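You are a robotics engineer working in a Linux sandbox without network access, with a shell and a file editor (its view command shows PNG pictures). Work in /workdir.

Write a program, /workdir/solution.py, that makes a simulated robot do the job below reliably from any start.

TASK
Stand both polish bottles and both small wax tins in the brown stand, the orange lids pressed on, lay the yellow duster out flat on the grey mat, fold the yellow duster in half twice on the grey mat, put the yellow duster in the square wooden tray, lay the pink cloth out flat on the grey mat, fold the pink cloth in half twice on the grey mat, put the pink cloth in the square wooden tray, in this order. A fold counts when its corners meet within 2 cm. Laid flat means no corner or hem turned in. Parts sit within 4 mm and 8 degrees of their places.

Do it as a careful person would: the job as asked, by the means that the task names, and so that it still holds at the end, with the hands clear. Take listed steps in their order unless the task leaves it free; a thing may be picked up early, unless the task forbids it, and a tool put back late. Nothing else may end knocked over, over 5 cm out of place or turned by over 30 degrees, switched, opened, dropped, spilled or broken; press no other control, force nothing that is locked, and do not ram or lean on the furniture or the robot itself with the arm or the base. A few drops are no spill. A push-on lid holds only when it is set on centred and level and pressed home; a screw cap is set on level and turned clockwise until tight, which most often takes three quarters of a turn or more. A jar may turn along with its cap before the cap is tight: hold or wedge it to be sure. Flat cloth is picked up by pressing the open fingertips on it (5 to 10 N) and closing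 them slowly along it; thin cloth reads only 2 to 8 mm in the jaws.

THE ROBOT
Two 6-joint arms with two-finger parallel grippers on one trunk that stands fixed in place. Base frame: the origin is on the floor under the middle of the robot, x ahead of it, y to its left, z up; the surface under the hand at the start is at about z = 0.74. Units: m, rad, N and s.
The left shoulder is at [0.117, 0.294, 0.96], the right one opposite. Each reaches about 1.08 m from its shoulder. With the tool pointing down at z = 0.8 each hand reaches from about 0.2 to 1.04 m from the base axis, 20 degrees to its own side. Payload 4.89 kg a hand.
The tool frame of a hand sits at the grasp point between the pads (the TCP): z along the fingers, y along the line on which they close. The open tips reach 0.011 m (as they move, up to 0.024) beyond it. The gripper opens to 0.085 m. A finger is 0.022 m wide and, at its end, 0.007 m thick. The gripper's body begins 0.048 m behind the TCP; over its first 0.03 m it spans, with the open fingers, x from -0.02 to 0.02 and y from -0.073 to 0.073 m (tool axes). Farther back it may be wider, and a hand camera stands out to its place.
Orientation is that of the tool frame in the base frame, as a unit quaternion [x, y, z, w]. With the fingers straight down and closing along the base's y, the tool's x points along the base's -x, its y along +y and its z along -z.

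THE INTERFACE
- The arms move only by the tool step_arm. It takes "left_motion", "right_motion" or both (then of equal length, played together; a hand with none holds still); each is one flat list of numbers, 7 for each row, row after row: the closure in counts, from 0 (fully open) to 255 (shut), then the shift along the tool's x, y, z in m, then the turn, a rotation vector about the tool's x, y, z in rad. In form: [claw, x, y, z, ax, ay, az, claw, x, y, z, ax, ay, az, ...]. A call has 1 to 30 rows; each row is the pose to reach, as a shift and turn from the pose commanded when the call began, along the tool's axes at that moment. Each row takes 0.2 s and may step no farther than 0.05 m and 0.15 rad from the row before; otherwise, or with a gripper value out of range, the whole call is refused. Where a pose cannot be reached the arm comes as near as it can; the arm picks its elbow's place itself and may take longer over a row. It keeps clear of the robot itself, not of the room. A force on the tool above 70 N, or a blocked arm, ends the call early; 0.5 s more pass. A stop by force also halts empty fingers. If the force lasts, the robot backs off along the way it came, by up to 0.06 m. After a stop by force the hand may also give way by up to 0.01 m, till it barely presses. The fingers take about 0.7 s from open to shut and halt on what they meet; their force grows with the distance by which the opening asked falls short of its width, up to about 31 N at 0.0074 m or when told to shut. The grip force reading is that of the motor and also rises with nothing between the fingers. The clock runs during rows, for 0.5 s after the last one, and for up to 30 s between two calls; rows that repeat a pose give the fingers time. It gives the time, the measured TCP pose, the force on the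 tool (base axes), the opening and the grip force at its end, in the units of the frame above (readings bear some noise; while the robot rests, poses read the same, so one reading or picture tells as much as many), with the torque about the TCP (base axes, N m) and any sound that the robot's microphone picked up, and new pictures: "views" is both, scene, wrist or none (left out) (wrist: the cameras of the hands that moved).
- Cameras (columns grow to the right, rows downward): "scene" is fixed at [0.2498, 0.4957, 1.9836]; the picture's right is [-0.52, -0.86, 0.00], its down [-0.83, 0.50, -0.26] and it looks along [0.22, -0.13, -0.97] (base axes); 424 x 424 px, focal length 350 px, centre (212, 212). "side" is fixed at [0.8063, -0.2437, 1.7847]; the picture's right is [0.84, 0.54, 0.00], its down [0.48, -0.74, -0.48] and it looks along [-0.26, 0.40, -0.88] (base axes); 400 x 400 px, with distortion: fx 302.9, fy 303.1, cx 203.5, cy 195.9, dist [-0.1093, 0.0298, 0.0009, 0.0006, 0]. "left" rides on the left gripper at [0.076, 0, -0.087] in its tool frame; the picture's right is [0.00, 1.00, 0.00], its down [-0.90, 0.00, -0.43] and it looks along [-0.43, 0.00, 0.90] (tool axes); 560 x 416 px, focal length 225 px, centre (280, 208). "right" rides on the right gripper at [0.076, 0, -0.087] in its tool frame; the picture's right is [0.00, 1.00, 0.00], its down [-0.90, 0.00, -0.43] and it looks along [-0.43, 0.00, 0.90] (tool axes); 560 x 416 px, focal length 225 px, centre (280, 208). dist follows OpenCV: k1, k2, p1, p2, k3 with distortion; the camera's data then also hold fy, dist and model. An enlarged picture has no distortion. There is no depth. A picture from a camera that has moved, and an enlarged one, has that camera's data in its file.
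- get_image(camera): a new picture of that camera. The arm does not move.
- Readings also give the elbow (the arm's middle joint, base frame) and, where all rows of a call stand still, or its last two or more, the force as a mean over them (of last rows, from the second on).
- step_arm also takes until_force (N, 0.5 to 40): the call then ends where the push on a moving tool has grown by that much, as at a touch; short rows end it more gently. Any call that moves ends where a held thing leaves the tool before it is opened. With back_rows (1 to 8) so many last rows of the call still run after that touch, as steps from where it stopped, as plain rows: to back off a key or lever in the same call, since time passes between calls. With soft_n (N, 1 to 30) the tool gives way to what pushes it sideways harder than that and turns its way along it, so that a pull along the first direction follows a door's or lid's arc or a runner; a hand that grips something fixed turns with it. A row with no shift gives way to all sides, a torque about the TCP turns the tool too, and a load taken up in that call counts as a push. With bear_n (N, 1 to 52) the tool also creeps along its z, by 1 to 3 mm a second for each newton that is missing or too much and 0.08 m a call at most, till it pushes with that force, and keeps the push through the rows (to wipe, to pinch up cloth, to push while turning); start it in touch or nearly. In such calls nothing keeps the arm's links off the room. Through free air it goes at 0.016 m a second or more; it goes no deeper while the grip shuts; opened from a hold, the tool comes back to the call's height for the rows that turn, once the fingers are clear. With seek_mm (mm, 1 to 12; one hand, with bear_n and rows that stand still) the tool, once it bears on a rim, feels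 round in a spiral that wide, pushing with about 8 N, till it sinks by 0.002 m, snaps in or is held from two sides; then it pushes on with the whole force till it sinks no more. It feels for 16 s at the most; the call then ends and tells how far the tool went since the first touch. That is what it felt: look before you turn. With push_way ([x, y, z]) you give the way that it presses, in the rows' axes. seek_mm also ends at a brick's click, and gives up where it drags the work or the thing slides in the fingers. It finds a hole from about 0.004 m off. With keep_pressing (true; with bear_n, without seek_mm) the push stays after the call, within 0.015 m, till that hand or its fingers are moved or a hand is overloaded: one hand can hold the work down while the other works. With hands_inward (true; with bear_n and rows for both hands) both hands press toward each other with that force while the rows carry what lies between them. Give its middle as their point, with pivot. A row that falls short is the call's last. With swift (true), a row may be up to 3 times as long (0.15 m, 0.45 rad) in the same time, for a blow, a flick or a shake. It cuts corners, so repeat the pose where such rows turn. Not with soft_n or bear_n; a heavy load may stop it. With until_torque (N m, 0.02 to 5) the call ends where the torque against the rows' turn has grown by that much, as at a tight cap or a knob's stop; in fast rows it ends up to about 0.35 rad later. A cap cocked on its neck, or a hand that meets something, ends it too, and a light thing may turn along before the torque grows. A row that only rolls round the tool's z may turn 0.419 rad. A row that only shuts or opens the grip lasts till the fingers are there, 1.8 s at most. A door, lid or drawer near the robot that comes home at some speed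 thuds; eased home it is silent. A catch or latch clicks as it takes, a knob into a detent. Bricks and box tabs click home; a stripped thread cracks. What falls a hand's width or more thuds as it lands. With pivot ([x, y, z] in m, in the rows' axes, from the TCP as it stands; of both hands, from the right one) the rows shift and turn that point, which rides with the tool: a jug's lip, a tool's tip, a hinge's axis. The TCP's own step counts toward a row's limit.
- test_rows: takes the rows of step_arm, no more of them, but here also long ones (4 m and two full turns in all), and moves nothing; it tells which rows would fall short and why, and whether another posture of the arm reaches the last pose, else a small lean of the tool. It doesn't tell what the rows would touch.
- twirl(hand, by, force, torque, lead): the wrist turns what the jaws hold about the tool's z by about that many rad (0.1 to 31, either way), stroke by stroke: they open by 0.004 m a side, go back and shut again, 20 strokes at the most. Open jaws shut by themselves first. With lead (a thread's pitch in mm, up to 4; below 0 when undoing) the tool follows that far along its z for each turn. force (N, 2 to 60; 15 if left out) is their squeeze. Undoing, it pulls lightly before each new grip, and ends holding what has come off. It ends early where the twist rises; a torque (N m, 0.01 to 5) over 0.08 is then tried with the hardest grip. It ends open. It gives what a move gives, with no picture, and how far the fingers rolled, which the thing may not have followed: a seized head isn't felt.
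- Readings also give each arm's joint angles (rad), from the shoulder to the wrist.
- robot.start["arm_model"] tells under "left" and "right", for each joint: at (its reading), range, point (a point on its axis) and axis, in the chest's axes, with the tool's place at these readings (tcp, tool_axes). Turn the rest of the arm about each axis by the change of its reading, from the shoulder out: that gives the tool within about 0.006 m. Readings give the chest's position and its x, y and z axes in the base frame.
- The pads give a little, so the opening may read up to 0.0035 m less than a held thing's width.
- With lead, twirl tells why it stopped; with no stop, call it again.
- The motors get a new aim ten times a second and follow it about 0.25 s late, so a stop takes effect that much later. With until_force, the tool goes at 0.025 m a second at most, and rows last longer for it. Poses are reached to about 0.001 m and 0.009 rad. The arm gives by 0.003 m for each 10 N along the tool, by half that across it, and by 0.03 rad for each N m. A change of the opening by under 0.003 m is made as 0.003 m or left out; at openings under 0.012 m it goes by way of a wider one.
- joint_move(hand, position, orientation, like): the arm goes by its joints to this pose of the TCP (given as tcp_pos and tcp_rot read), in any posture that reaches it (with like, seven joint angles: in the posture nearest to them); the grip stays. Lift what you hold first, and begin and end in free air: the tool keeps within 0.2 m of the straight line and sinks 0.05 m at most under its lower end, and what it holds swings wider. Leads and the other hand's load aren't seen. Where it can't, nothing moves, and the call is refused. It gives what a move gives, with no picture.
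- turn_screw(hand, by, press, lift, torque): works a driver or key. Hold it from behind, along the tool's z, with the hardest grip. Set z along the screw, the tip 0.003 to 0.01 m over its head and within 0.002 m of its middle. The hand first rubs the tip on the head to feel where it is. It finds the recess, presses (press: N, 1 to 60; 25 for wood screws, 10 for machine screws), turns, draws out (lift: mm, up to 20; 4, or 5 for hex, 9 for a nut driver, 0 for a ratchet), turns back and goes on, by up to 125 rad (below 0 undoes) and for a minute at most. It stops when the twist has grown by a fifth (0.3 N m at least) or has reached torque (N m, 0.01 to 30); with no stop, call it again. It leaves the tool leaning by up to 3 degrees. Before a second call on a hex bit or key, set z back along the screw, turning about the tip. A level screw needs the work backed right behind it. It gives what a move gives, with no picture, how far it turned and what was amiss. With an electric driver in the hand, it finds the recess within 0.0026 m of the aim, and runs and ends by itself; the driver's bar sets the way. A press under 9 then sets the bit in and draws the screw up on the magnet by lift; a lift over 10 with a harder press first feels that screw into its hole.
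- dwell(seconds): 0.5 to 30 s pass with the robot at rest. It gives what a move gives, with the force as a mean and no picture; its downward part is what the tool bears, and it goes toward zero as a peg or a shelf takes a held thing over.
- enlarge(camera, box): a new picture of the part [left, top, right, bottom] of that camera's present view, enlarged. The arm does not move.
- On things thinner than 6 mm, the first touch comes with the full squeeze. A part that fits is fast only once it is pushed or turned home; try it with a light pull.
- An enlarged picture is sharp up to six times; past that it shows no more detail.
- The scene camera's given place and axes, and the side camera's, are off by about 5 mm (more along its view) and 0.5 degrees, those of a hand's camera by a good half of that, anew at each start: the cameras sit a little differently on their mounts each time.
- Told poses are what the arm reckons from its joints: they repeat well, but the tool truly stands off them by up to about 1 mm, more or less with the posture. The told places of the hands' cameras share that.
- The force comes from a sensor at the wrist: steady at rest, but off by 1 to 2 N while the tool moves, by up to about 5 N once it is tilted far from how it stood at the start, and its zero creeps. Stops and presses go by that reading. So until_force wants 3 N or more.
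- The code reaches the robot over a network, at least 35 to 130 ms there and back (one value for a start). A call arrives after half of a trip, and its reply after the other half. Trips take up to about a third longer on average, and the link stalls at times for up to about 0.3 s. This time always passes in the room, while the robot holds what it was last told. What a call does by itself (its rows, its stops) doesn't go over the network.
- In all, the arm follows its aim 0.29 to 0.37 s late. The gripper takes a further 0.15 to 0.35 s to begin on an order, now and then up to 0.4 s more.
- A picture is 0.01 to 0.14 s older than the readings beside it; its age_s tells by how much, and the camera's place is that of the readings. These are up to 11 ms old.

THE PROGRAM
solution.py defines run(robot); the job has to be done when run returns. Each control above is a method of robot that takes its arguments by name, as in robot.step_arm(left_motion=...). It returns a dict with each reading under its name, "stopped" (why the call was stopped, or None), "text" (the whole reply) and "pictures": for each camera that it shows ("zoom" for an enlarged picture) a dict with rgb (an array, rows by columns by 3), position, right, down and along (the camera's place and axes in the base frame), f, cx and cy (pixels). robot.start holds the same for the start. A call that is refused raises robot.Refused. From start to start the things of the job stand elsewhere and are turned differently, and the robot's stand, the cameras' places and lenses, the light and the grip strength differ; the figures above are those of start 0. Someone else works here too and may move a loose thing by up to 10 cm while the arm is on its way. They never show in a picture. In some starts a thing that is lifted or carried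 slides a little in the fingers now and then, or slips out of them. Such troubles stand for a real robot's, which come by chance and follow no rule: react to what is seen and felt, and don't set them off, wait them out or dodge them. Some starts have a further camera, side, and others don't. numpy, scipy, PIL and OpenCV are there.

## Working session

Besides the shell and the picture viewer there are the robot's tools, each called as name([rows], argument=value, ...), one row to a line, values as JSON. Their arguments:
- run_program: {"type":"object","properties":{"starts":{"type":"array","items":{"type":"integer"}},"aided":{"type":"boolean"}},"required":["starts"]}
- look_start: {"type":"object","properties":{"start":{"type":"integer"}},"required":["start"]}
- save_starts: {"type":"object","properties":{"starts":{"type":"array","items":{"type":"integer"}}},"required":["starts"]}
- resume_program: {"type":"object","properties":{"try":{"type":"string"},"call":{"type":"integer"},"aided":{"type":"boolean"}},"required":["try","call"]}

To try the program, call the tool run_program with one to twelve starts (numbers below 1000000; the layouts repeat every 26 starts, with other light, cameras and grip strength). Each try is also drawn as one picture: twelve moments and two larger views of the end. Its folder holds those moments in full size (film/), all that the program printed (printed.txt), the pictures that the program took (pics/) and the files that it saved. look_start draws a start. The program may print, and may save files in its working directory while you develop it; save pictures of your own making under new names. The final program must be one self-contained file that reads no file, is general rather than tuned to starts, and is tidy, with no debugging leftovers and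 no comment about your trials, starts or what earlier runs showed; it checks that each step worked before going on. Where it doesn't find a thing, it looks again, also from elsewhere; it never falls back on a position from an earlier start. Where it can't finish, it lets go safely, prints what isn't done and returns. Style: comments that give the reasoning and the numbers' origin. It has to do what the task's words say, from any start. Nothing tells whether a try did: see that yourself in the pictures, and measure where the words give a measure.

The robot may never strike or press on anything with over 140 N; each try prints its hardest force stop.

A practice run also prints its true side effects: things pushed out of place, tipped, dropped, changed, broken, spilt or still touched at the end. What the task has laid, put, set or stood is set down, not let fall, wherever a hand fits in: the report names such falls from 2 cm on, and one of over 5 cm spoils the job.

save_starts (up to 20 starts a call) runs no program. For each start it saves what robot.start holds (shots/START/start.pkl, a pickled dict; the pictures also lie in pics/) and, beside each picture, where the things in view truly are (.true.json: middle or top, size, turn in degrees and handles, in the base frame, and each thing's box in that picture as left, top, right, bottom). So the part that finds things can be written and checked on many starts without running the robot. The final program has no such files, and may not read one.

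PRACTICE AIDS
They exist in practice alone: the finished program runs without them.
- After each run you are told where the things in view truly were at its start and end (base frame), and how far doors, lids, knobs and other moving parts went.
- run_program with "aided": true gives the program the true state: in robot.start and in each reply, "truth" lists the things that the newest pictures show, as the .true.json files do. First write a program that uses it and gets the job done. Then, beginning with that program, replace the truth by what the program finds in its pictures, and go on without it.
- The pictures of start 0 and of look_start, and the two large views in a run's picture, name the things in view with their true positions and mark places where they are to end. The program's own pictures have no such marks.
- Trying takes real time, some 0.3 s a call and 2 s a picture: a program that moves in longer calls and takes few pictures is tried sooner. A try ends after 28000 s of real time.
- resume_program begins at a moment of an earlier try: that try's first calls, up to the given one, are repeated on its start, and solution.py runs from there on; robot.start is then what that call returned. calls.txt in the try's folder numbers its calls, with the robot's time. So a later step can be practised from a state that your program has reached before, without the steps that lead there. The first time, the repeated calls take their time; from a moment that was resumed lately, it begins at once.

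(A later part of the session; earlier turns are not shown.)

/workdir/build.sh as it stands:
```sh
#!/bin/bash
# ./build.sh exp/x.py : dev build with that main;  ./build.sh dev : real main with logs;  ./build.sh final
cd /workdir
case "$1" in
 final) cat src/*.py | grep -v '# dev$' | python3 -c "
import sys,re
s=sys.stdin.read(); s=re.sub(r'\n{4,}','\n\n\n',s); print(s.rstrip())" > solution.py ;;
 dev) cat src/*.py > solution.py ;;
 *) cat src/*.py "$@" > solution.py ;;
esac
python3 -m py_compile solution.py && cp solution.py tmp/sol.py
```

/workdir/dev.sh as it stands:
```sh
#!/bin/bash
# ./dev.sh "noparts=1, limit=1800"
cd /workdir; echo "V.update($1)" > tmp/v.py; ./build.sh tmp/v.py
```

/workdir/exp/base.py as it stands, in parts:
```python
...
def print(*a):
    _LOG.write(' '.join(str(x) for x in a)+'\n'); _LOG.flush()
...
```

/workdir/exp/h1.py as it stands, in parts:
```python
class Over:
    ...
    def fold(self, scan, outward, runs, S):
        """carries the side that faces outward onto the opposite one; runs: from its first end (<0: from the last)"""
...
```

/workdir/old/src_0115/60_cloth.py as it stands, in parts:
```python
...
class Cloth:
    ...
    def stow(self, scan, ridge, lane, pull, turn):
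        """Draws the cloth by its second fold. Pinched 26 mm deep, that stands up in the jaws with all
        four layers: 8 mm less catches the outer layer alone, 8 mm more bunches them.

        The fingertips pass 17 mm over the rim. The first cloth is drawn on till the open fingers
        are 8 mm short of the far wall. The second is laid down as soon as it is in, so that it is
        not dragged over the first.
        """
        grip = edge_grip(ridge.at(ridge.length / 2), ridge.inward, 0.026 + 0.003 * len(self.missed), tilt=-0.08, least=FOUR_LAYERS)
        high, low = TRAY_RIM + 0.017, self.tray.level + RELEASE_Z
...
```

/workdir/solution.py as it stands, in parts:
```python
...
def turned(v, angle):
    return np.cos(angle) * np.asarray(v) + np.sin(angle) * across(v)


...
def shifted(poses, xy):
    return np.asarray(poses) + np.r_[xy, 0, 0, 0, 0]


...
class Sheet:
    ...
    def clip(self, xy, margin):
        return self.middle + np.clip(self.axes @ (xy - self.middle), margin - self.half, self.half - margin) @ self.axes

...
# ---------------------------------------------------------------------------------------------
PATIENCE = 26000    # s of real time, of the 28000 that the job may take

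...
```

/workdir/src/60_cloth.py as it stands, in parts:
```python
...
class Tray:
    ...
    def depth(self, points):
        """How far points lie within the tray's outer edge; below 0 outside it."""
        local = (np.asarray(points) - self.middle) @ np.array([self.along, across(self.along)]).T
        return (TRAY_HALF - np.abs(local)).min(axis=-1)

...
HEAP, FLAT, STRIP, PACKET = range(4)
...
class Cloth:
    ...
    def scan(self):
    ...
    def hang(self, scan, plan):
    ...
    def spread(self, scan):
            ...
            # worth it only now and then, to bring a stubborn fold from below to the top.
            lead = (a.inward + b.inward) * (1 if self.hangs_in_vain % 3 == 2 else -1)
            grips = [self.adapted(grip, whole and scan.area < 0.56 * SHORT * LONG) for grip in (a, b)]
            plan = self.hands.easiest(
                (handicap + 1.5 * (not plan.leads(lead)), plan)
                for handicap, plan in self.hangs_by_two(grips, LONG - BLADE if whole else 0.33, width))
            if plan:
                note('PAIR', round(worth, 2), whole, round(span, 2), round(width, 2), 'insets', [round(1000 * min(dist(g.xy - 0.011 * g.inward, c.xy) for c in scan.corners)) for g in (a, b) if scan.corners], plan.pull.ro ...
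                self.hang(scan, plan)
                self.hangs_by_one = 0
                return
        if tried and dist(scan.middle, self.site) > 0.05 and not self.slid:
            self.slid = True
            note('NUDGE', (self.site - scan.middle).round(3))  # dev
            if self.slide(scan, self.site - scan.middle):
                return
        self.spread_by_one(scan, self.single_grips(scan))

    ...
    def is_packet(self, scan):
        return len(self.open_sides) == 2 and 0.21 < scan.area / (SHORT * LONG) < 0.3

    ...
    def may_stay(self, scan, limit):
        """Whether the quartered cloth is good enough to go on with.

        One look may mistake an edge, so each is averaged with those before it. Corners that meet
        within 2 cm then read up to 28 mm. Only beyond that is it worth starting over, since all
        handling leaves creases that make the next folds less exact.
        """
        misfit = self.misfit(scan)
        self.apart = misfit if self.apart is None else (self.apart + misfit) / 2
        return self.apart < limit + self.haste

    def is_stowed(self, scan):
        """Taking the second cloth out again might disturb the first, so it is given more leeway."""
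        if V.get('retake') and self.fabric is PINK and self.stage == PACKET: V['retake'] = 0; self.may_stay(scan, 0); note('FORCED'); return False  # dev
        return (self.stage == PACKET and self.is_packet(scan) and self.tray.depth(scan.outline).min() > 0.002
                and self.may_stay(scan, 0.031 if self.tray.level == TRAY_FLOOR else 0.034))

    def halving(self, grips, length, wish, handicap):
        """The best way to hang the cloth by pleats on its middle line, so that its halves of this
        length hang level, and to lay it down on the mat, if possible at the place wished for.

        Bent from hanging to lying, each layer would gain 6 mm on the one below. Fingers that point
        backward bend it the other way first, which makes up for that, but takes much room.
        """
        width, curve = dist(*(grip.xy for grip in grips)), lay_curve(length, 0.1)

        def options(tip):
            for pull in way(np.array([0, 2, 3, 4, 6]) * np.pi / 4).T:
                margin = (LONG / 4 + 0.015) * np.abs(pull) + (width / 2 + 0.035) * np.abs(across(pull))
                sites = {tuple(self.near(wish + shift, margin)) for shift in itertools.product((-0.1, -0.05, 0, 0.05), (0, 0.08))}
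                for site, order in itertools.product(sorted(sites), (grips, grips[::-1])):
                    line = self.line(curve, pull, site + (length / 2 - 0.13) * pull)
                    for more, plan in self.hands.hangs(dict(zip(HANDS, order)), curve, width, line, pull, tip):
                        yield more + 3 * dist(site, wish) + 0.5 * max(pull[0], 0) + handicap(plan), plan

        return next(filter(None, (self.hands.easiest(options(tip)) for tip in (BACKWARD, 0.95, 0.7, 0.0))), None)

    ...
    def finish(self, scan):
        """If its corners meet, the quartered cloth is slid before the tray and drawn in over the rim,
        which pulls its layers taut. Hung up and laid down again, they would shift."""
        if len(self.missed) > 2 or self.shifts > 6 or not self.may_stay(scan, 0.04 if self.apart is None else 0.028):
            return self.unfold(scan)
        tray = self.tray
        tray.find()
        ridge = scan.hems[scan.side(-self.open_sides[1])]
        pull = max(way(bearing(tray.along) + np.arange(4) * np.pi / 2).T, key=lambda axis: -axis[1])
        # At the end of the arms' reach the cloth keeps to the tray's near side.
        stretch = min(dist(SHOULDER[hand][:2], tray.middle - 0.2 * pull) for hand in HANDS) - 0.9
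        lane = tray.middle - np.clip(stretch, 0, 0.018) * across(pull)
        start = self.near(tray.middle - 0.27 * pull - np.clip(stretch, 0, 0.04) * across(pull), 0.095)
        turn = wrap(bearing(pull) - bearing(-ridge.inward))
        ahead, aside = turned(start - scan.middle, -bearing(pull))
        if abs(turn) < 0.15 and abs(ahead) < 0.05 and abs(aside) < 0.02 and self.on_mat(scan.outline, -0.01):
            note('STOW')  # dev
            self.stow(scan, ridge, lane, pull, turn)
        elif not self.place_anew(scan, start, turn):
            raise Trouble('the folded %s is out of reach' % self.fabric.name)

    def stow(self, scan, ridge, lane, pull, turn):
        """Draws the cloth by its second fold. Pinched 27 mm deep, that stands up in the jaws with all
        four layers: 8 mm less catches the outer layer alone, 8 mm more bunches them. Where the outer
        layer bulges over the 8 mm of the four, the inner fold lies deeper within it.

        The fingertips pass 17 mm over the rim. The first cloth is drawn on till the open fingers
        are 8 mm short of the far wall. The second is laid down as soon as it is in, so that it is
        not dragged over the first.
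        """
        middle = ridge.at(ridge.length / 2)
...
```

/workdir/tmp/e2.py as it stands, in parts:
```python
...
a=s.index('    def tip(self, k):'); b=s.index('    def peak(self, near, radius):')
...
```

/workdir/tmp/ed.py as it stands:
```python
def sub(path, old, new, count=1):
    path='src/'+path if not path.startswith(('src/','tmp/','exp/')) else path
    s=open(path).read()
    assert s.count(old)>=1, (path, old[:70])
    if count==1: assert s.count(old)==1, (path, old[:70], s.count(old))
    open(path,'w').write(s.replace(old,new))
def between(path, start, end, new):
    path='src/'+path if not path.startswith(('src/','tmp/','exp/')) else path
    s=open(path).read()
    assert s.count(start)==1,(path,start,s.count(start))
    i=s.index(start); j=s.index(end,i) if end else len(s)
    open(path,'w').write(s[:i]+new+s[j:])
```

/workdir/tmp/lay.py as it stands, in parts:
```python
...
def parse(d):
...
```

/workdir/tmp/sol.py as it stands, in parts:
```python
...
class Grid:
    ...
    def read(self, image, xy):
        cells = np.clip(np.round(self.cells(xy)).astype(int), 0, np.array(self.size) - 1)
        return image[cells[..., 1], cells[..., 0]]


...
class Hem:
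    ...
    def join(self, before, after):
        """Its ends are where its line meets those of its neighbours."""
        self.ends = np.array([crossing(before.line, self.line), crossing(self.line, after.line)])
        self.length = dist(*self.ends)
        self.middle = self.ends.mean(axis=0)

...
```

resume_program(try="079_start274", call=46, aided=true)

```text
start 274: the program ran to its end; ended at 108 s after 24 calls; force stops 0; side effects: none; picture: runs/080_start274/film.png
truly, at the start (base frame, m): small wax tin middle [0.35, -0.069, 0.758], turned -175.0 degrees; polish bottle middle [0.474, -0.152, 0.783], turned 111.0 degrees; small wax tin middle [0.501, -0.049, 0.758], turned 165.0 degrees; polish bottle middle [0.365, -0.146, 0.783], turned -17.0 degrees; orange tin lid middle [0.377, 0.041, 0.747], turned 132.0 degrees; orange tin lid middle [0.492, 0.024, 0.747], turned 4.0 degrees; yellow duster middle [0.413, 0.809, 0.76], its own corners [[0.391, 0.696, 0.758], [0.439, 0.77, 0.741], [0.396, 0.91, 0.762], [0.412, 0.731, 0.762]], 18% lying open; grey mat top [0.605, 0.355, 0.742], turned -90.0 degrees; cloth tray top [0.768, -0.062, 0.747], turned -88.0 degrees; pink cloth middle [0.627, 0.747, 0.76], its own corners [[0.653, 0.851, 0.741], [0.624, 0.763, 0.741], [0.621, 0.711, 0.778], [0.586, 0.83, 0.742]], 27% lying open; brown polish stand middle [0.59, -0.056, 0.755], turned -90.0 degrees; square wooden tray middle [0.768, -0.062, 0.757], turned -88.0 degrees
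truly, at the end (base frame, m): small wax tin middle [0.35, -0.069, 0.758], turned -175.0 degrees; polish bottle middle [0.456, -0.178, 0.783], turned 101.0 degrees; small wax tin middle [0.501, -0.049, 0.758], turned 165.0 degrees; polish bottle middle [0.365, -0.146, 0.783], turned -17.0 degrees; orange tin lid middle [0.377, 0.041, 0.747], turned 132.0 degrees; orange tin lid middle [0.492, 0.024, 0.747], turned 4.0 degrees; yellow duster middle [0.413, 0.809, 0.76], its own corners [[0.391, 0.696, 0.758], [0.439, 0.77, 0.741], [0.396, 0.91, 0.762], [0.412, 0.731, 0.762]], 18% lying open; grey mat top [0.605, 0.355, 0.742], turned -90.0 degrees; cloth tray top [0.768, -0.062, 0.747], turned -88.0 degrees; pink cloth middle [0.627, 0.747, 0.76], its own corners [[0.653, 0.851, 0.741], [0.624, 0.763, 0.741], [0.621, 0.711, 0.778], [0.586, 0.83, 0.742]], 27% lying open; brown polish stand middle [0.59, -0.056, 0.755], turned -90.0 degrees; square wooden tray middle [0.768, -0.062, 0.757], turned -88.0 degrees; orange t-shirt middle [0.555, -0.394, 0.752], its own corners (two of the hem, then the upper outer ends) [[0.361, -0.391, 0.745], [0.357, -0.404, 0.765], [0.509, -0.476, 0.759], [0.504, -0.314, 0.759]], the middle of its top edge [0.665, -0.408, 0.759], 37% lying open
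(array([ 0.4973, -0.1625,  0.7585]), array([0.888 , 0.0017, 0.4598]))
None
box (0.8880223631858826, array([ 0.591, -0.055]), array([0., 1.]))
  hole 0 bottle [array([-0.023, -0.002])]
  hole 1 bottle []
  hole 2 tin []
  hole 2 lid []
  hole 3 tin []
  hole 3 lid []
loose {'bottle': [array([ 0.366, -0.146])], 'tin': [array([ 0.502, -0.048]), array([ 0.35 , -0.068])], 'lid': [array([0.49 , 0.022]), array([0.376, 0.04 ])]}
  bottle [ 0.5661 -0.1624  0.7941] [ 0.5301 -0.1624  0.7755] 0.0405 0.0002 0.0
RIGHTING [ 0.4973 -0.1625  0.7585] [0.888  0.0017 0.4598] [ 0.5396 -0.1624  0.7877  0.002  -0.5465 -0.0011] [ 0.4457 -0.1775  0.7926  0.002   0.5465  0.0011]
  set [-0.0001 -0.0004  0.0024 -0.0061  0.0002 -0.0002] 0.0332
```

```bash
cd /workdir; export PYTHONPATH=$PYTHONPATH:tmp; cat tmp/g3.py | head -40; python3 tmp/g3.py 077 078 079 | cut -c1-200 | tail -120; diff old/src_0115/60_cloth.py src/60_cloth.py | grep -n -i "depth\|curve" | cut -c1-220
```

```text
"""layers in canonical order"""
import sys,glob,re,ast,pickle,numpy as np
rot=lambda v,a: np.array([np.cos(a)*v[0]-np.sin(a)*v[1],np.sin(a)*v[0]+np.cos(a)*v[1]])
R=[]
for run in sys.argv[1:]:
  for d in sorted(glob.glob('runs/%s_*'%run)):
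    L=open(d+'/log.txt').read().replace('array','').split('\n'); act=None; upper=None; order=None
    for l in L:
        if re.match('FOLD|STOW|SHIFT|ALIGN',l):
            act=l.split()[0]; line=l; gaps=None
        elif l.startswith('TROUBLE'):
            if act in('FOLD1','FOLD2'): act=None
            elif act: act+='x'
        elif re.match('[A-Z]{3}',l): act=None
        elif l.startswith('  lifted') and act: gaps=[round(x[0]*1000,1) for x in ast.literal_eval(l[l.index('['):])]
        elif l.startswith('scan') and '[[' in l:
            c=np.array(ast.literal_eval(l[l.index('[['):])); w=l.split()
            if act and act!='SHIFT':
                p=pickle.load(open('%s/scan_%s%02d.pkl'%(d,w[1],int(w[2])),'rb')); u=np.array(p['open_side'],float); v=np.array([-u[1],u[0]])
                if act[:4]=='FOLD':
                    turn=float(re.search(r'(\S+) \[\(\[',line)[1]); tip=float(re.search(r'tip (\S+)',line)[1])
                    lead=(prev[:,:2]-prev[:,:2].mean(0))@rot(-u,-turn)>0
                if act=='FOLD1':
                    upper=~lead
                    if upper.sum()!=2: upper=None
                    else:
                        ups=np.flatnonzero(upper); s=''
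                        for a in sorted(ups,key=lambda a:c[a,:2]@v):
                            b=min(np.flatnonzero(lead),key=lambda b:np.linalg.norm(c[a]-c[b]))
                            s+=' (%3d,%3d z%2d/%2d)'%(*((c[a,:2]-c[b,:2])@np.array([u,v]).T*1000).round(),c[a,2]*1000-742,c[b,2]*1000-742)
                        print(d[-3:],w[1]+w[2].ljust(2),'F1 tip',tip,'top-bottom',s,'pull',(-u).round(1),'turn',turn)
                elif upper is not None:
                    if act=='FOLD2':
                        order=[np.flatnonzero((upper==a)&(lead==b))[0] for a,b in ((1,1),(0,1),(0,0),(1,0))]
                        ax=rot(-u,-turn); before=((prev[order[0],:2]-prev[order[1],:2])@ax*1000,-(prev[order[3],:2]-prev[order[2],:2])@ax*1000)
                        sv=np.sign((c[:,:2].mean(0)-np.array(p['centre']))@v)
                    sv=np.sign((c[:,:2].mean(0)-np.array(p['centre']))@v)
                    q=(c[order,:2]-c[:,:2].mean(0))@np.array([u,v*sv]).T*1000
                    xy=np.linalg.norm(q[:,None]-q,axis=2).max()
                    print(d[-3:],w[1]+w[2].ljust(2),'   ',act.ljust(6),'u',' '.join('%3d'%x for x in q[:,0].round()),' v',' '.join('%3d'%x for x in q[:,1].round()),' z',' '.join('%2d'%x for x in (c[order,2]*1000-p['floor']*1000).round()),' xy %2d'%xy,gaps,
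241 y8      FOLD2  u  -3  -2  12  -7  v   5   2  -5  -2  z  1  3  4  7  xy 19 [4.3, 3.2] tip 1.10 d12  -8 d43 -11 d32  14 pull [-1.  0.]
241 y12 F1 tip 1.1 top-bottom  (-10,  2 z 3/ 1) ( -5, -3 z 5/ 2) pull [0. 1.] turn -1.52
241 y13     FOLD2  u -22  -9  21  11  v  -3   7  -2  -1  z  1  2  5  6  xy 44 [3.6, 13.3] tip 1.10 d12 -10 d43  -8 d32  30 pull [-1.  0.]
241 y17 F1 tip 1.1 top-bottom  ( -6,  5 z 5/ 5) ( -5,  5 z 9/ 5) pull [0. 1.] turn -1.5
241 y18     FOLD2  u -22  -4  23   3  v   5   3 -11   3  z  1  1  4 10  xy 47 [7.6, 4.0] tip 1.10 d12 -12 d43 -25 d32  26 pull [-1.  0.]
242 y10 F1 tip 1.1 top-bottom  ( -6, -7 z 7/ 1) (-14,-15 z12/ 6) pull [-0. -1.] turn -1.55
242 y11     FOLD2  u -15  -1   7   8  v   4  10  -2 -11  z  1  1  1  8  xy 27 [9.1, 3.5] tip 1.10 d12   0 d43  -5 d32   7 pull [-0.7  0.7]
242 y13     STOW   u  -7   0   3   4  v   2   7  -3  -5  z  1  2  4  8  xy 12 [3.5] 
242 p6  F1 tip 1.1 top-bottom  ( -8,-11 z 3/ 2) ( -3,-23 z20/ 4) pull [-0. -1.] turn -1.46
242 p7      FOLD2  u -34  32   2   2  v  -1 -11   6   6  z  1  1  2  4  xy 66 [4.8, 3.5] tip 1.10 d12 -43 d43 -10 d32 -30 pull [-1.  0.]
242 p9      STOW   u  10  18 -14 -14  v  -1  -7   4   4  z  1  3  3  5  xy 34 [3.5] 
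244 y7  F1 tip 1.1 top-bottom  ( -3, -9 z 1/ 1) (  6, -6 z 9/ 7) pull [-1.  0.] turn -0.02
244 y8      FOLD2  u  -9  -3  16  -2  v   7   4 -10   0  z  1  4  9 10  xy 30 [4.1, 5.7] tip 1.10 d12 -15 d43 -11 d32  18 pull [-0. -1.]
244 y10     STOWx  u -10  -3  18  -4  v   6   4  -8  -2  z  1  4  9 11  xy 30 [2.4] 
244 y11     STOW   u  -9  -7  21  -6  v  10   7 -10  -7  z  1 10 11 16  xy 36 [3.2] 
244 p10 F1 tip 1.1 top-bottom  (-18, 17 z 2/ 1) (-12,  7 z13/ 9) pull [-1.  0.] turn -0.0
244 p11     FOLD2  u   5   5   9 -19  v   8   9  -2 -15  z  1  3  5  7  xy 34 [4.1, 4.1] tip 1.10 d12  -7 d43 -10 d32   4 pull [-0.7  0.7]
244 p13     STOWx  u  11  11   3 -24  v   7   8  -2 -14  z  1  3 10  6  xy 41 [2.4] 
244 p14     STOW   u  15  14  -1 -29  v   8   9  -1 -15  z  1  3 11  8  xy 50 [3.2] 
245 y6  F1 tip 1.1 top-bottom  ( -6,  0 z 7/ 2) ( -5, -7 z 4/ 1) pull [-1.  0.] turn 0.0
245 y7      FOLD2  u -10   3   6   1  v   0   4  -2  -2  z  1  3  5  9  xy 16 [4.5, 3.9] tip 1.10 d12  -5 d43  -5 d32   3 pull [-0.7  0.7]
245 y9      STOW   u   2   4   4  -9  v   2   5  -6  -1  z  1  3  6  9  xy 14 [10.9] 
245 p10 F1 tip 1.1 top-bottom  ( -3, -2 z 5/ 4) ( -4, -5 z20/13) pull [-1.  0.] turn 1.49
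245 p11     FOLD2  u  -4   7  -1  -1  v  -1  -1   0   2  z  1  1  8 10  xy 10 [4.5, 5.3] tip 1.10 d12  -5 d43  -2 d32  -7 pull [-0.7  0.7]
245 p13     STOW   u   0  12  -6  -6  v  -1  -2   1   2  z  1  1  9 10  xy 18 [10.9] 
252 y7  F1 tip 1.1 top-bottom  ( -9,  7 z 3/ 2) ( -5,  7 z15/10) pull [-0. -1.] turn 0.03
252 y8      FOLD2  u  -8   9   5  -7  v   5   0  -2  -2  z  1  1  8  8  xy 17 [7.7, 3.7] tip 1.10 d12 -24 d43  -4 d32  -4 pull [-1.  0.]
252 y23 F1 tip 1.1 top-bottom  ( -6,  6 z 4/ 1) ( -5,  3 z 9/ 5) pull [-0. -1.] turn -1.67
253 y4  F1 tip 1.1 top-bottom  ( -5, -6 z 1/ 1) ( -6, -9 z 4/ 1) pull [-1.  0.] turn 0.01
253 y5      FOLD2  u  -4  18  -8  -8  v  -4  -6   5   6  z  1  1  4  5  xy 28 [3.9, 3.6] tip 1.10 d12 -12 d43  -6 d32 -25 pull [0. 1.]
253 y7      STOW   u   5  20 -11 -14  v  -7  -7   6   8  z  1  2  3  5  xy 36 [3.1] 
253 p5  F1 tip 1.1 top-bottom  (-10,  2 z 3/ 3) (  4, -5 z 2/ 1) pull [-1.  0.] turn -0.06
253 p6      FOLD2  u -11  10   5  -3  v   6  -9   4   0  z  4  2  6  7  xy 25 [4.5, 3.6] tip 1.10 d12 -15 d43  -5 d32  -4 pull [0. 1.]
253 p8      STOW   u  -6   9   6  -8  v   4  -7   3   0  z  2  2  5  6  xy 19 [3.6] 
254 y11 F1 tip 1.1 top-bottom  ( -4, 10 z 3/ 1) ( -6,  6 z 5/ 1) pull [-1.  0.] turn -0.12
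254 y12     FOLD2  u  -3   0  13 -10  v   1   1  -2   1  z  1  3  1 10  xy 23 [7.1, 3.7] tip 1.10 d12  -8 d43 -13 d32  13 pull [-0.7  0.7]
254 y27 F1 tip 1.1 top-bottom  ( -9, 13 z20/ 5) ( 26, 32 z19/ 1) pull [-0.7  0.7] turn 0.77
260 y7  F1 tip 1.1 top-bottom  ( -7,  1 z 3/ 1) ( -4,  2 z 2/ 2) pull [-0. -1.] turn -1.63
260 y8      FOLD2  u -19  -8  13  14  v   6   5  -4  -6  z  1  1  1  2  xy 36 [5.2, 6.4] tip 1.10 d12 -13 d43   2 d32  21 pull [-1.  0.]
260 y19 F1 tip 1.1 top-bottom  ( -9,  8 z 3/ 1) ( -5,  2 z 7/ 4) pull [-0. -1.] turn -1.5
260 y20     FOLD2  u  -1  -1   5  -4  v   9   9  -6 -11  z  1  3  5  7  xy 19 [6.0, 3.2] tip 1.10 d12  -1 d43  -1 d32   6 pull [-0.7  0.7]
260 y22     STOW   u   9   7  -4 -11  v   8   6  -4 -10  z  1  3  5  7  xy 27 [4.0] 
260 p8  F1 tip 1.1 top-bottom  ( 11,-20 z 4/ 1) ( -7,-15 z 3/ 1) pull [-0. -1.] turn -1.55
260 p9      FOLD2  u -14  12  -8   8  v   7   6  -9  -5  z  2  1  4 12  xy 26 [7.2, 4.4] tip 1.10 d12 -11 d43  -4 d32 -20 pull [-1.  0.]
260 p11     STOW   u   2  11  -6  -6  v   1   3 -12   8  z  1  3  5 14  xy 22 [3.6] 
261 y14 F1 tip 1.1 top-bottom  (-14, 10 z14/ 8) (-10,  2 z 4/ 1) pull [0. 1.] turn 0.1
261 y15     FOLD2  u -27  17   6   5  v  -9   0   6   4  z  1  1  4  7  xy 44 [4.1, 8.0] tip 1.10 d12 -33 d43  -3 d32 -11 pull [-1.  0.]
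261 y17     STOW   u   3  13  -7  -9  v  -7  -5   6   6  z  1  1  6  9  xy 23 [3.2] 
261 p8  F1 tip 1.1 top-bottom  ( -8, -4 z 4/ 1) (  2,  2 z16/13) pull [-0. -1.] turn -1.6
261 p9      FOLD2  u   0  12  -4  -8  v   7   1  -2  -6  z  1  1  5  8  xy 21 [6.0, 3.6] tip 1.10 d12 -14 d43  -8 d32 -16 pull [-1.  0.]
261 p11     STOW   u   5  14  -9 -11  v   6  -1   0  -4  z  1  1  6  9  xy 25 [4.1] 
262 y11 F1 tip 1.1 top-bottom  (-15,  4 z19/ 9) (  4,  5 z 5/ 1) pull [1. 0.] turn -0.24
262 y13     FOLD2  u  -7  -2  11  -4  v  11  -1  -8  -3  z  1  6 13 18  xy 25 [3.2, 6.5] tip 1.10 d12 -10 d43  -9 d32  13 pull [1. 0.]
262 y15     STOW   u   6   4   1 -11  v   1  -6   1   3  z  1  8 13 14  xy 17 [2.9] 
262 p5  F1 tip 1.1 top-bottom  ( -6, 11 z 3/ 1) ( -5,  8 z 8/ 6) pull [-1.  0.] turn 0.01
262 p7      FOLD2  u  -6   8  -2   0  v  -4   1   3   0  z  1  2 11 12  xy 14 [4.0, 4.7] tip 1.10 d12  -1 d43  -6 d32 -10 pull [1. 0.]
262 p9      STOWx  u   2  16   4 -21  v  -8  -2  -2  11  z  1  1 16  8  xy 38 [2.1] 
262 p14 F1 tip 1.1 top-bottom  (-12,  7 z 3/ 1) ( -2,  5 z10/ 9) pull [-1.  0.] turn -0.05
262 p15     FOLD2  u  -4 -10  11   3  v   0 -13  10   3  z  1  2  2  5  xy 31 [4.0, 5.1] tip 1.10 d12   0 d43  -1 d32  21 pull [-0.7  0.7]
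262 p28 F1 tip 1.1 top-bottom  ( -3, -3 z 8/ 1) (-15,-14 z22/ 1) pull [1. 0.] turn -0.07
264 y7  F1 tip 1.1 top-bottom  (  0,  8 z 3/ 1) (  5,  5 z 2/ 1) pull [-0. -1.] turn 0.02
264 y8      FOLD2  u  -2  -1  25 -22  v   7   1 -12   5  z  1  3  3  6  xy 49 [5.4, 3.7] tip 1.10 d12  -5 d43 -39 d32  26 pull [-1.  0.]
264 y16 F1 tip 1.1 top-bottom  ( -7,  3 z 8/12) ( -6,  1 z11/ 1) pull [-0. -1.] turn 0.03
264 y17     FOLD2  u   4   7  14 -26  v  -1  -7   4   4  z  1  2 13  8  xy 40 [5.1, 9.9] tip 1.10 d12  -4 d43 -36 d32   7 pull [-1.  0.]
264 y23 F1 tip 1.1 top-bottom  (-10,  5 z 5/ 6) (  2,  4 z 2/ 2) pull [-0. -1.] turn -0.03
264 y35 F1 tip 1.1 top-bottom  (-17,  4 z 2/ 2) ( 14, 25 z22/12) pull [-0. -1.] turn 1.55
264 y36     FOLD2  u  -7 -21  21   6  v  10   2  -5  -9  z  1  3  3  3  xy 42 [5.1, 3.7] tip 1.10 d12 -10 d43  -9 d32  42 pull [-1.  0.]
265 y10 F1 tip 1.1 top-bottom  ( -7,  2 z 7/ 1) ( -3,  1 z 4/ 1) pull [-0. -1.] turn -1.58
265 y11     FOLD2  u  -8   4   5  -1  v   5   1  -2  -4  z  2  1  3  7  xy 14 [4.4, 3.6] tip 1.10 d12 -13 d43  -3 d32   0 pull [-0.7  0.7]
265 y13     STOW   u  -4   3   4  -3  v   8   4   1 -13  z  2  2  3  9  xy 21 [3.2] 
265 p5  F1 tip 1.1 top-bottom  ( -3, -6 z 8/ 4) ( -6, -5 z 4/ 1) pull [-0. -1.] turn -0.03
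265 p6      FOLD2  u  -5  17  -6  -5  v   3   0  -1  -2  z  1  1  5 10  xy 23 [4.0, 4.8] tip 1.10 d12 -17 d43  -5 d32 -23 pull [-0.7  0.7]
265 p21 F1 tip 1.1 top-bottom  ( -4, -6 z 7/ 1) ( -4, -6 z 3/ 1) pull [-1.  0.] turn 0.06
265 p22     FOLD2  u  -7   2  11  -7  v   1  -2  -1   1  z  1  4  6  7  xy 18 [4.4, 4.0] tip 1.10 d12 -14 d43 -12 d32   9 pull [-0. -1.]
267 y6  F1 tip 1.1 top-bottom  ( -6,  5 z 4/ 1) (  9, 20 z 8/ 1) pull [0. 1.] turn -0.0
267 y7      FOLD2  u  -9  10  -6   6  v  10  10 -18  -2  z  1  1  4 13  xy 32 [3.6, 3.9] tip 1.10 d12 -14 d43  -8 d32 -16 pull [-1.  0.]
267 y18 F1 tip 1.1 top-bottom  ( -5,  8 z 3/ 1) (  8,  9 z 7/ 1) pull [-0. -1.] turn -0.05
267 y19     FOLD2  u  -2  -2   7  -1  v   2 -13   6   3  z  1  4  6  8  xy 21 [6.5, 12.0] tip 1.10 d12  -9 d43   0 d32   9 pull [-1.  0.]
267 y21     STOW   u   6   2  -3  -5  v   3  -9   6   0  z  1 14  6  7  xy 15 [9.1] 
267 p5  F1 tip 1.1 top-bottom  ( -9, 11 z 3/ 3) ( -6, 10 z 3/ 1) pull [0. 1.] turn 0.03
267 p6      FOLD2  u -11   5   3   3  v   3   8  -8  -4  z  3  4  6 10  xy 17 [3.9, 5.7] tip 1.10 d12  -4 d43 -10 d32  -2 pull [-1.  0.]
267 p8      STOW   u   4   7  -7  -4  v  -1   5  -4   0  z  6  9 16 19  xy 16 [3.1] 
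268 y12 F1 tip 1.1 top-bottom  ( -6,  2 z21/ 1) ( -6, -3 z 6/ 1) pull [-0.7  0.7] turn 0.76
268 y14     FOLD2  u  -1   7   5 -12  v   0  -3   0   3  z  1  5  7  9  xy 19 [3.6, 6.0] tip 1.10 d12  -5 d43 -14 d32  -2 pull [-1.  0.]
268 y16     STOWx  u   1   8   5 -13  v   2  -3   2  -1  z  1  7  8 10  xy 21 [2.3] 
268 y17     STOW   u   5   5   5 -14  v   7   3   3 -13  z  1 10 12  8  xy 27 [2.9] 
268 p12 F1 tip 1.1 top-bottom  ( 10,-19 z 7/ 1) ( -4, -3 z10/ 3) pull [-0. -1.] turn 0.03
268 p13     FOLD2  u  -5  13 -13   6  v  10  11 -19  -3  z  2  7  7 17  xy 40 [6.8, 4.4] tip 1.10 d12 -15 d43   0 d32 -26 pull [-0.7  0.7]
268 p22 F1 tip 1.1 top-bottom  ( -6,  6 z 5/ 6) ( -5, -7 z 4/ 1) pull [-0. -1.] turn -1.55
271 y7  F1 tip 1.1 top-bottom  ( -5,  0 z 3/ 2) ( -6, -2 z 3/ 2) pull [-1.  0.] turn 1.54
271 y8      FOLD2  u  -6   2   5   0  v  -4   2   1  -1  z  1  2  8 11  xy 12 [4.3, 3.5] tip 1.10 d12  -5 d43  -5 d32   3 pull [0. 1.]
271 y10     STOW   u   2   5   5 -13  v  -6  -1  -1   9  z  1  2 11  8  xy 21 [3.5] 
271 p13 F1 tip 1.1 top-bottom  ( 10,-20 z 1/ 1) ( -4, -5 z 3/ 1) pull [-1.  0.] turn 1.57
271 p14     FOLD2  u  -4  17 -14   0  v   0   2  -9   6  z  1  5  4  7  xy 31 [4.1, 11.6] tip 1.10 d12 -14 d43  -5 d32 -30 pull [0. 1.]
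271 p16     STOW   u   7  21 -21  -7  v   0  -1  -7   8  z  1  9  6  5  xy 42 [9.7] 
271 p23 F1 tip 1.1 top-bottom  ( -3, -1 z17/ 1) (  0, -5 z 3/ 1) pull [1. 0.] turn 0.09
271 p24     FOLD2  u  -4  -6   7   3  v   5  -9   2   2  z  1 13  8 12  xy 17 [3.5, 4.9] tip 1.10 d12   1 d43   0 d32  13 pull [0. 1.]
274 y9  F1 tip 1.1 top-bottom  ( -4, -1 z 3/ 2) ( -7, -6 z12/ 5) pull [-0. -1.] turn -0.07
274 y10     FOLD2  u  -9   6   6  -3  v   1   2  -2   0  z  1  3  7  6  xy 15 [4.3, 3.6] tip 1.10 d12  -8 d43 -10 d32   0 pull [-0.7  0.7]
274 y12     STOW   u   4   5   4 -12  v  -3  -1  -3   6  z  1  8 13  6  xy 18 [3.6] 
274 p18 F1 tip 1.1 top-bottom  (  7,-20 z 8/ 1) (-10, -7 z 9/ 5) pull [-0. -1.] turn -1.6
274 p19     FOLD2  u  -5  19 -14   0  v   5  -2  -6   3  z  1  2  6 14  xy 34 [4.3, 7.6] tip 1.10 d12 -18 d43  -5 d32 -33 pull [-0.7  0.7]
279 y8  F1 tip 1.1 top-bottom  ( -2,  0 z17/ 1) ( -9, -1 z 3/ 1) pull [-1.  0.] turn 1.54
279 y9      FOLD2  u -10   8  12 -10  v   8  -3  -2  -2  z  1  9 12 10  xy 24 [4.0, 9.6] tip 1.10 d12 -17 d43 -21 d32   4 pull [-0. -1.]
279 y16 F1 tip 1.1 top-bottom  ( -1,  5 z 3/ 1) ( -9,  1 z13/ 1) pull [-1.  0.] turn 1.59
279 y17     FOLD2  u  -3   6   8 -11  v -19   2   3  13  z  1  1  3  2  xy 32 [4.8, 10.4] tip 1.10 d12  -9 d43 -14 d32   2 pull [0. 1.]
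279 y19     STOW   u   2   6   7 -15  v  -9   1  -1   8  z  1  4  5  5  xy 23 [4.5] 
279 p5  F1 tip 1.1 top-bottom  ( -9,  4 z 4/ 3) (-12,  6 z 2/ 1) pull [-1.  0.] turn 1.57
279 p6      FOLD2  u  -3   0   4  -2  v   3   4  -3  -4  z  1  3  5  6  xy  9 [4.5, 3.5] tip 1.10 d12  -9 d43  -1 d32   4 pull [0. 1.]
279 p8      STOW   u   0   3   5  -9  v   2   3  -2  -4  z  1  3  6  6  xy 14 [10.4] 
280 y18 F1 tip 1.1 top-bottom  ( 10,-16 z 9/ 1) (-11,-12 z16/ 1) pull [-0. -1.] turn -0.01
280 y19     FOLD2  u -17  18  -8   8  v  -7   5  -5   7  z  1  1  6  8  xy 36 [4.5, 4.0] tip 1.10 d12 -22 d43   0 d32 -26 pull [-0.7  0.7]
280 y21     STOWx  u  -8  25 -11  -7  v -10   3  -6  13  z  1  4  6 11  xy 37 [2.7] 
280 y38 F1 tip 1.1 top-bottom  (-24, 19 z 2/ 2) ( -8, -4 z20/ 9) pull [1. 0.] turn -0.02
280 y39     FOLD2  u  -4   8   9 -13  v  13  19   2 -33  z  1  1  8 11  xy 55 [4.7, 4.0] tip 1.10 d12  -7 d43  -1 d32   1 pull [-0. -1.]
280 y41     STOW   u  -2  -1   6  -3  v  15  20   4 -39  z  1  1  8  8  xy 58 [3.5] 
283 y9  F1 tip 1.1 top-bottom  ( -9, -1 z 7/ 1) ( -6, -6 z 3/ 1) pull [0. 1.] turn 0.02
283 y10     FOLD2  u  -5  10   3  -6  v   4 -10   6   1  z  1 12  5  7  xy 20 [3.5, 6.7] tip 1.10 d12 -15 d43  -3 d32  -7 pull [-1.  0.]
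283 y27 F1 tip 1.1 top-bottom  ( -7, 10 z15/ 3) ( 10, 13 z 9/ 1) pull [-0. -1.] turn -1.59
283 y28     FOLD2  u -13 -17  21  10  v  11  -2  -2  -6  z  3  5  1 19  xy 37 [14.0, 4.5] tip 1.10 d12  -8 d43   0 d32  37 pull [-1.  0.]
74:>         depth = 0.027 + np.clip(0.7 * bulge, 0, 0.0045) + 0.003 * len(self.missed)
75:>         note('  depth', round(depth, 4))  # dev
76:>         grip = edge_grip(middle, ridge.inward, depth, tilt=-0.08, least=FOUR_LAYERS)
78:<             curve = [(-0.14, high), (-0.09, high + 0.005), (-0.03, high + 0.03), (0.005, high + 0.025), (0.035, low)]
80:>             curve = [(-0.14, high), (-0.09, high + 0.005), (-0.03, high + 0.03), (0.01, high + 0.025), (0.045, low)]
```

```bash
cd /workdir; export PYTHONPATH=$PYTHONPATH:tmp; grep -n "edge_grip(.*ridge" old/src_0115/60_cloth.py | cut -c1-160; python3 - <<'E'
import glob,re,ast,numpy as np
rows=[]
for d in sorted(glob.glob('runs/07[89]_*')):
    est=None; act=None; depth=None
    for l in open(d+'/log.txt').read().split('\n'):
        if l.startswith('scan') and '[[' in l:
            c=np.array(ast.literal_eval(l[l.index('[['):]))[:,:2]; xy=np.linalg.norm(c[:,None]-c,axis=2).max()*1000; tag=l.split()[1]+l.split()[2]; now=act; act=None
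        elif l.startswith('FOLD2'): act='F'; est=None; seq=[]
        elif l.startswith('STOW'): act='T'
        elif l.startswith('SHIFT'): act='S'
        elif l.startswith('  depth'): depth=l.split()[1]
        elif l.startswith('TROUBLE') and act=='T': act='x'; print('miss',d[-3:],depth)
        elif l.startswith('  misfit'):
            m=int(re.search(r'\] (-?\d+)',l)[1]); est=m if est is None else (est+m)/2
            rows.append((now,round(est),m,round(xy),d[-3:]+tag,depth if now=='T' else ''))
for k in 'TSF':
    print(k,' | '.join('%d(%d)>%d %s'%(r[1],r[2],r[3],r[5] or '') for r in sorted(r for r in rows if r[0]==k)))
E
```

```text
676:        grip = edge_grip(ridge.at(ridge.length / 2), ridge.inward, 0.026 + 0.003 * len(self.missed), tilt=-0.08, least=FOUR_LAYERS)
miss 244 None
miss 244 None
miss 262 0.0315
miss 268 0.0293
miss 280 0.0315
T 14(15)>9  | 15(17)>16 0.027 | 16(16)>13  | 17(7)>15  | 17(18)>16  | 18(15)>17 0.0284 | 18(22)>58 0.027 | 18(23)>18 0.0293 | 18(24)>23 0.028 | 19(19)>19  | 19(19)>21 0.027 | 20(25)>24 0.027 | 21(21)>14  | 21(22)>13  | 22(23)>24 0.0277 | 22(24)>17 0.027 | 22(26)>22 0.027 | 23(29)>14 0.027 | 24(27)>28 0.0315 | 24(36)>18  | 25(23)>18  | 25(30)>27 0.027 | 27(27)>25 0.027 | 27(29)>43 0.027 | 29(29)>21  | 34(43)>36  | 39(33)>35  | 44(46)>37  | 44(53)>50 
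S 12(10)>13  | 12(15)>26  | 13(14)>31  | 13(17)>21  | 13(17)>28  | 14(14)>45  | 14(14)>56  | 16(12)>16  | 16(16)>53  | 17(13)>9  | 17(16)>25  | 17(19)>15  | 18(18)>10  | 19(18)>18  | 20(18)>14  | 20(18)>17  | 20(19)>19  | 20(20)>26  | 20(20)>33  | 20(22)>17  | 21(22)>25  | 22(21)>16  | 24(25)>31  | 26(25)>34  | 26(27)>22  | 26(29)>36  | 26(30)>30  | 27(23)>20  | 28(17)>10  | 28(25)>32  | 28(29)>35  | 30(22)>40  | 30(28)>23  | 32(27)>37  | 32(29)>35  | 34(48)>18  | 36(36)>24  | 40(41)>21  | 43(42)>30  | 45(43)>68 
F 9(9)>21  | 9(9)>28  | 10(10)>26  | 12(12)>33  | 13(13)>56  | 14(14)>15  | 14(14)>45  | 15(15)>15  | 15(15)>53  | 18(18)>12  | 18(18)>28  | 19(19)>18  | 19(19)>26  | 20(20)>20  | 20(20)>25  | 21(21)>9  | 21(21)>15  | 21(21)>17  | 21(21)>18  | 21(21)>18  | 21(21)>20  | 21(21)>33  | 21(21)>43  | 22(22)>16  | 22(22)>37  | 23(23)>30  | 23(23)>33  | 24(24)>23  | 26(26)>21  | 26(26)>32  | 27(27)>18  | 27(27)>36  | 31(31)>21  | 31(31)>22  | 32(32)>19  | 32(32)>32  | 35(35)>34  | 37(37)>24  | 37(37)>38  | 38(38)>11  | 39(39)>40  | 40(40)>21  | 42(42)>31  | 44(44)>23  | 44(44)>29  | 44(44)>34  | 44(44)>50  | 46(46)>40  | 47(47)>67  | 49(49)>44  | 65(65)>48 
```

```bash
cd /workdir; export PYTHONPATH=$PYTHONPATH:tmp; python3 - <<'E'
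from ed import *
f='src/60_cloth.py'
sub(f,"""        self.hang(scan, plan)
        self.place += grips[0].hump * plan.pull
""","""        # The pinch that takes it to the tray rolls 5 mm of the upper half into the fold, so that half gets some of it beforehand.
        plan.starts = {hand: shifted(start, 0.002 * turned(plan.pull, -plan.turn)) for hand, start in plan.starts.items()}
        self.hang(scan, plan)
        self.place += grips[0].hump * plan.pull
""".replace("        # The pinch that takes it to the tray rolls 5 mm of the upper half into the fold, so that half gets some of it beforehand.\n","        # The pinch that takes it to the tray will roll 5 mm of the upper half into the fold.\n        # Giving that half 2 mm now shares the offset between the mat and the tray.\n"))
sub(f,"depth = 0.027 + np.clip(0.7 * bulge, 0, 0.0045)","depth = 0.026 + np.clip(0.7 * bulge, 0, 0.0045)")
sub(f,"Pinched 27 mm deep","Pinched 26 mm deep")
sub(f,"within 2 cm then read up to 28 mm.","within 2 cm then read up to 26 mm.")
sub(f,"0.04 if self.apart is None else 0.028","0.04 if self.apart is None else 0.026")
between(f,'''    def is_stowed(self, scan):''','''    def halving(self''','''    def is_stowed(self, scan):
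        return (self.stage == PACKET and self.is_packet(scan) and self.tray.depth(scan.outline).min() > 0.002
                and self.may_stay(scan, 0.026))

''')
E
./dev.sh "limit=4000"; timeout 25 python3 tmp/t40.py 19 2>&1 | tail -5 | cut -c1-400; ./build.sh final; cp solution.py old/final_26000.py; sed -i 's/^PATIENCE = 26000 /PATIENCE = 3950  /' solution.py; diff solution.py old/final_26000.py; python3 - <<'E'
import ast,builtins,re
src=open('/workdir/solution.py').read(); t=ast.parse(src)
stored={n.id for n in ast.walk(t) if isinstance(n,ast.Name) and not isinstance(n.ctx,ast.Load)}|{n.name for n in ast.walk(t) if isinstance(n,(ast.FunctionDef,ast.ClassDef))}|{a.arg for n in ast.walk(t) if isinstance(n,ast.arguments) for a in n.args+n.kwonlyargs+[x for x in (n.vararg,n.kwarg) if x]}|{(a.asname or a.name) for n in ast.walk(t) if isinstance(n,(ast.Import,ast.ImportFrom)) for a in n.names}|{n.name for n in ast.walk(t) if isinstance(n,ast.ExceptHandler) and n.name}
loaded={n.id for n in ast.walk(t) if isinstance(n,ast.Name) and isinstance(n.ctx,ast.Load)}
attrs={n.attr for n in ast.walk(t) if isinstance(n,ast.Attribute) and isinstance(n.ctx,ast.Load)}
print('undefined',loaded-stored-set(dir(builtins)))
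print('unused',sorted(stored-loaded-attrs))
sattr={n.attr for n in ast.walk(t) if isinstance(n,ast.Attribute) and not isinstance(n.ctx,ast.Load)}
print('unused attrs',sattr-attrs)
selfload={n.attr for n in ast.walk(t) if isinstance(n,ast.Attribute) and isinstance(n.ctx,ast.Load) and isinstance(n.value,ast.Name) and n.value.id in('self','rig','scan','plan','grip','tray')}
print('missing attrs',selfload-sattr-stored)
print(len(src.split('\n')),max(map(len,src.split('\n'))))
E
grep -n "# dev\|pickle\|note(\|V\.\|V\[" solution.py; sed -n '/^PATIENCE/,$p' solution.py; grep -n "robot.start" solution.py
```

```text
== 19 [0.505 0.355]
   FOLD1tip1.1curls[3,3,3,14]upper[3,3][-1.0.]-1.63 | True | FOLD2tip1.1excess0.0[0.1.]0.0 | True | SHIFT['left'][0.105-0.155]3.04 | True | STOW | False | DONE 10.3s
2440c2440
< PATIENCE = 3950     # s of real time, of the 28000 that the job may take
---
> PATIENCE = 26000    # s of real time, of the 28000 that the job may take
undefined set()
unused ['_', '__init__']
unused attrs set()
missing attrs set()
2470 141
PATIENCE = 3950     # s of real time, of the 28000 that the job may take


def run(robot):
    deadline = time.time() + PATIENCE
    rig = Rig(robot)
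    hands = Hands(rig)
    try:
        rig.survey()
        tray = Tray(rig)
        tray.find()
    except Trouble as trouble:
        print('Nothing is done:', trouble)
        return
    parts = Parts(rig, tray)
    try:
        parts.run()
    except Trouble as trouble:
        print('Not done:', trouble)
    along = way(np.pi / 2) if parts.along is None else parts.along
    rig.keep_clear_of('stand', parts.stand, along, STAND_HALF, SEAT[LID] + LID.height)
    rig.keep_clear_of('bottles', parts.stand - 0.07 * along, along, (0.045, 0.012), SEAT[BOTTLE] + BOTTLE.height - 0.006)
    for fabric, share in ((YELLOW, 0.55), (PINK, 1.0)):     # of the time that is left
        try:
            Cloth(rig, hands, tray, fabric).run(time.time() + share * (deadline - time.time()), deadline)
            tray.level += 0.012     # four layers as they lie
        except Trouble as trouble:
            print('Not done:', trouble)
    with suppress(Trouble):
        rig.travel({hand: rig.park(hand) for hand in HANDS}, JAW)
80:# Link lengths, read off robot.start["arm_model"].
435:        self.state = robot.start
625:        told = self.robot.start['pictures'][hand]
652:        start = self.robot.start['pictures']
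```

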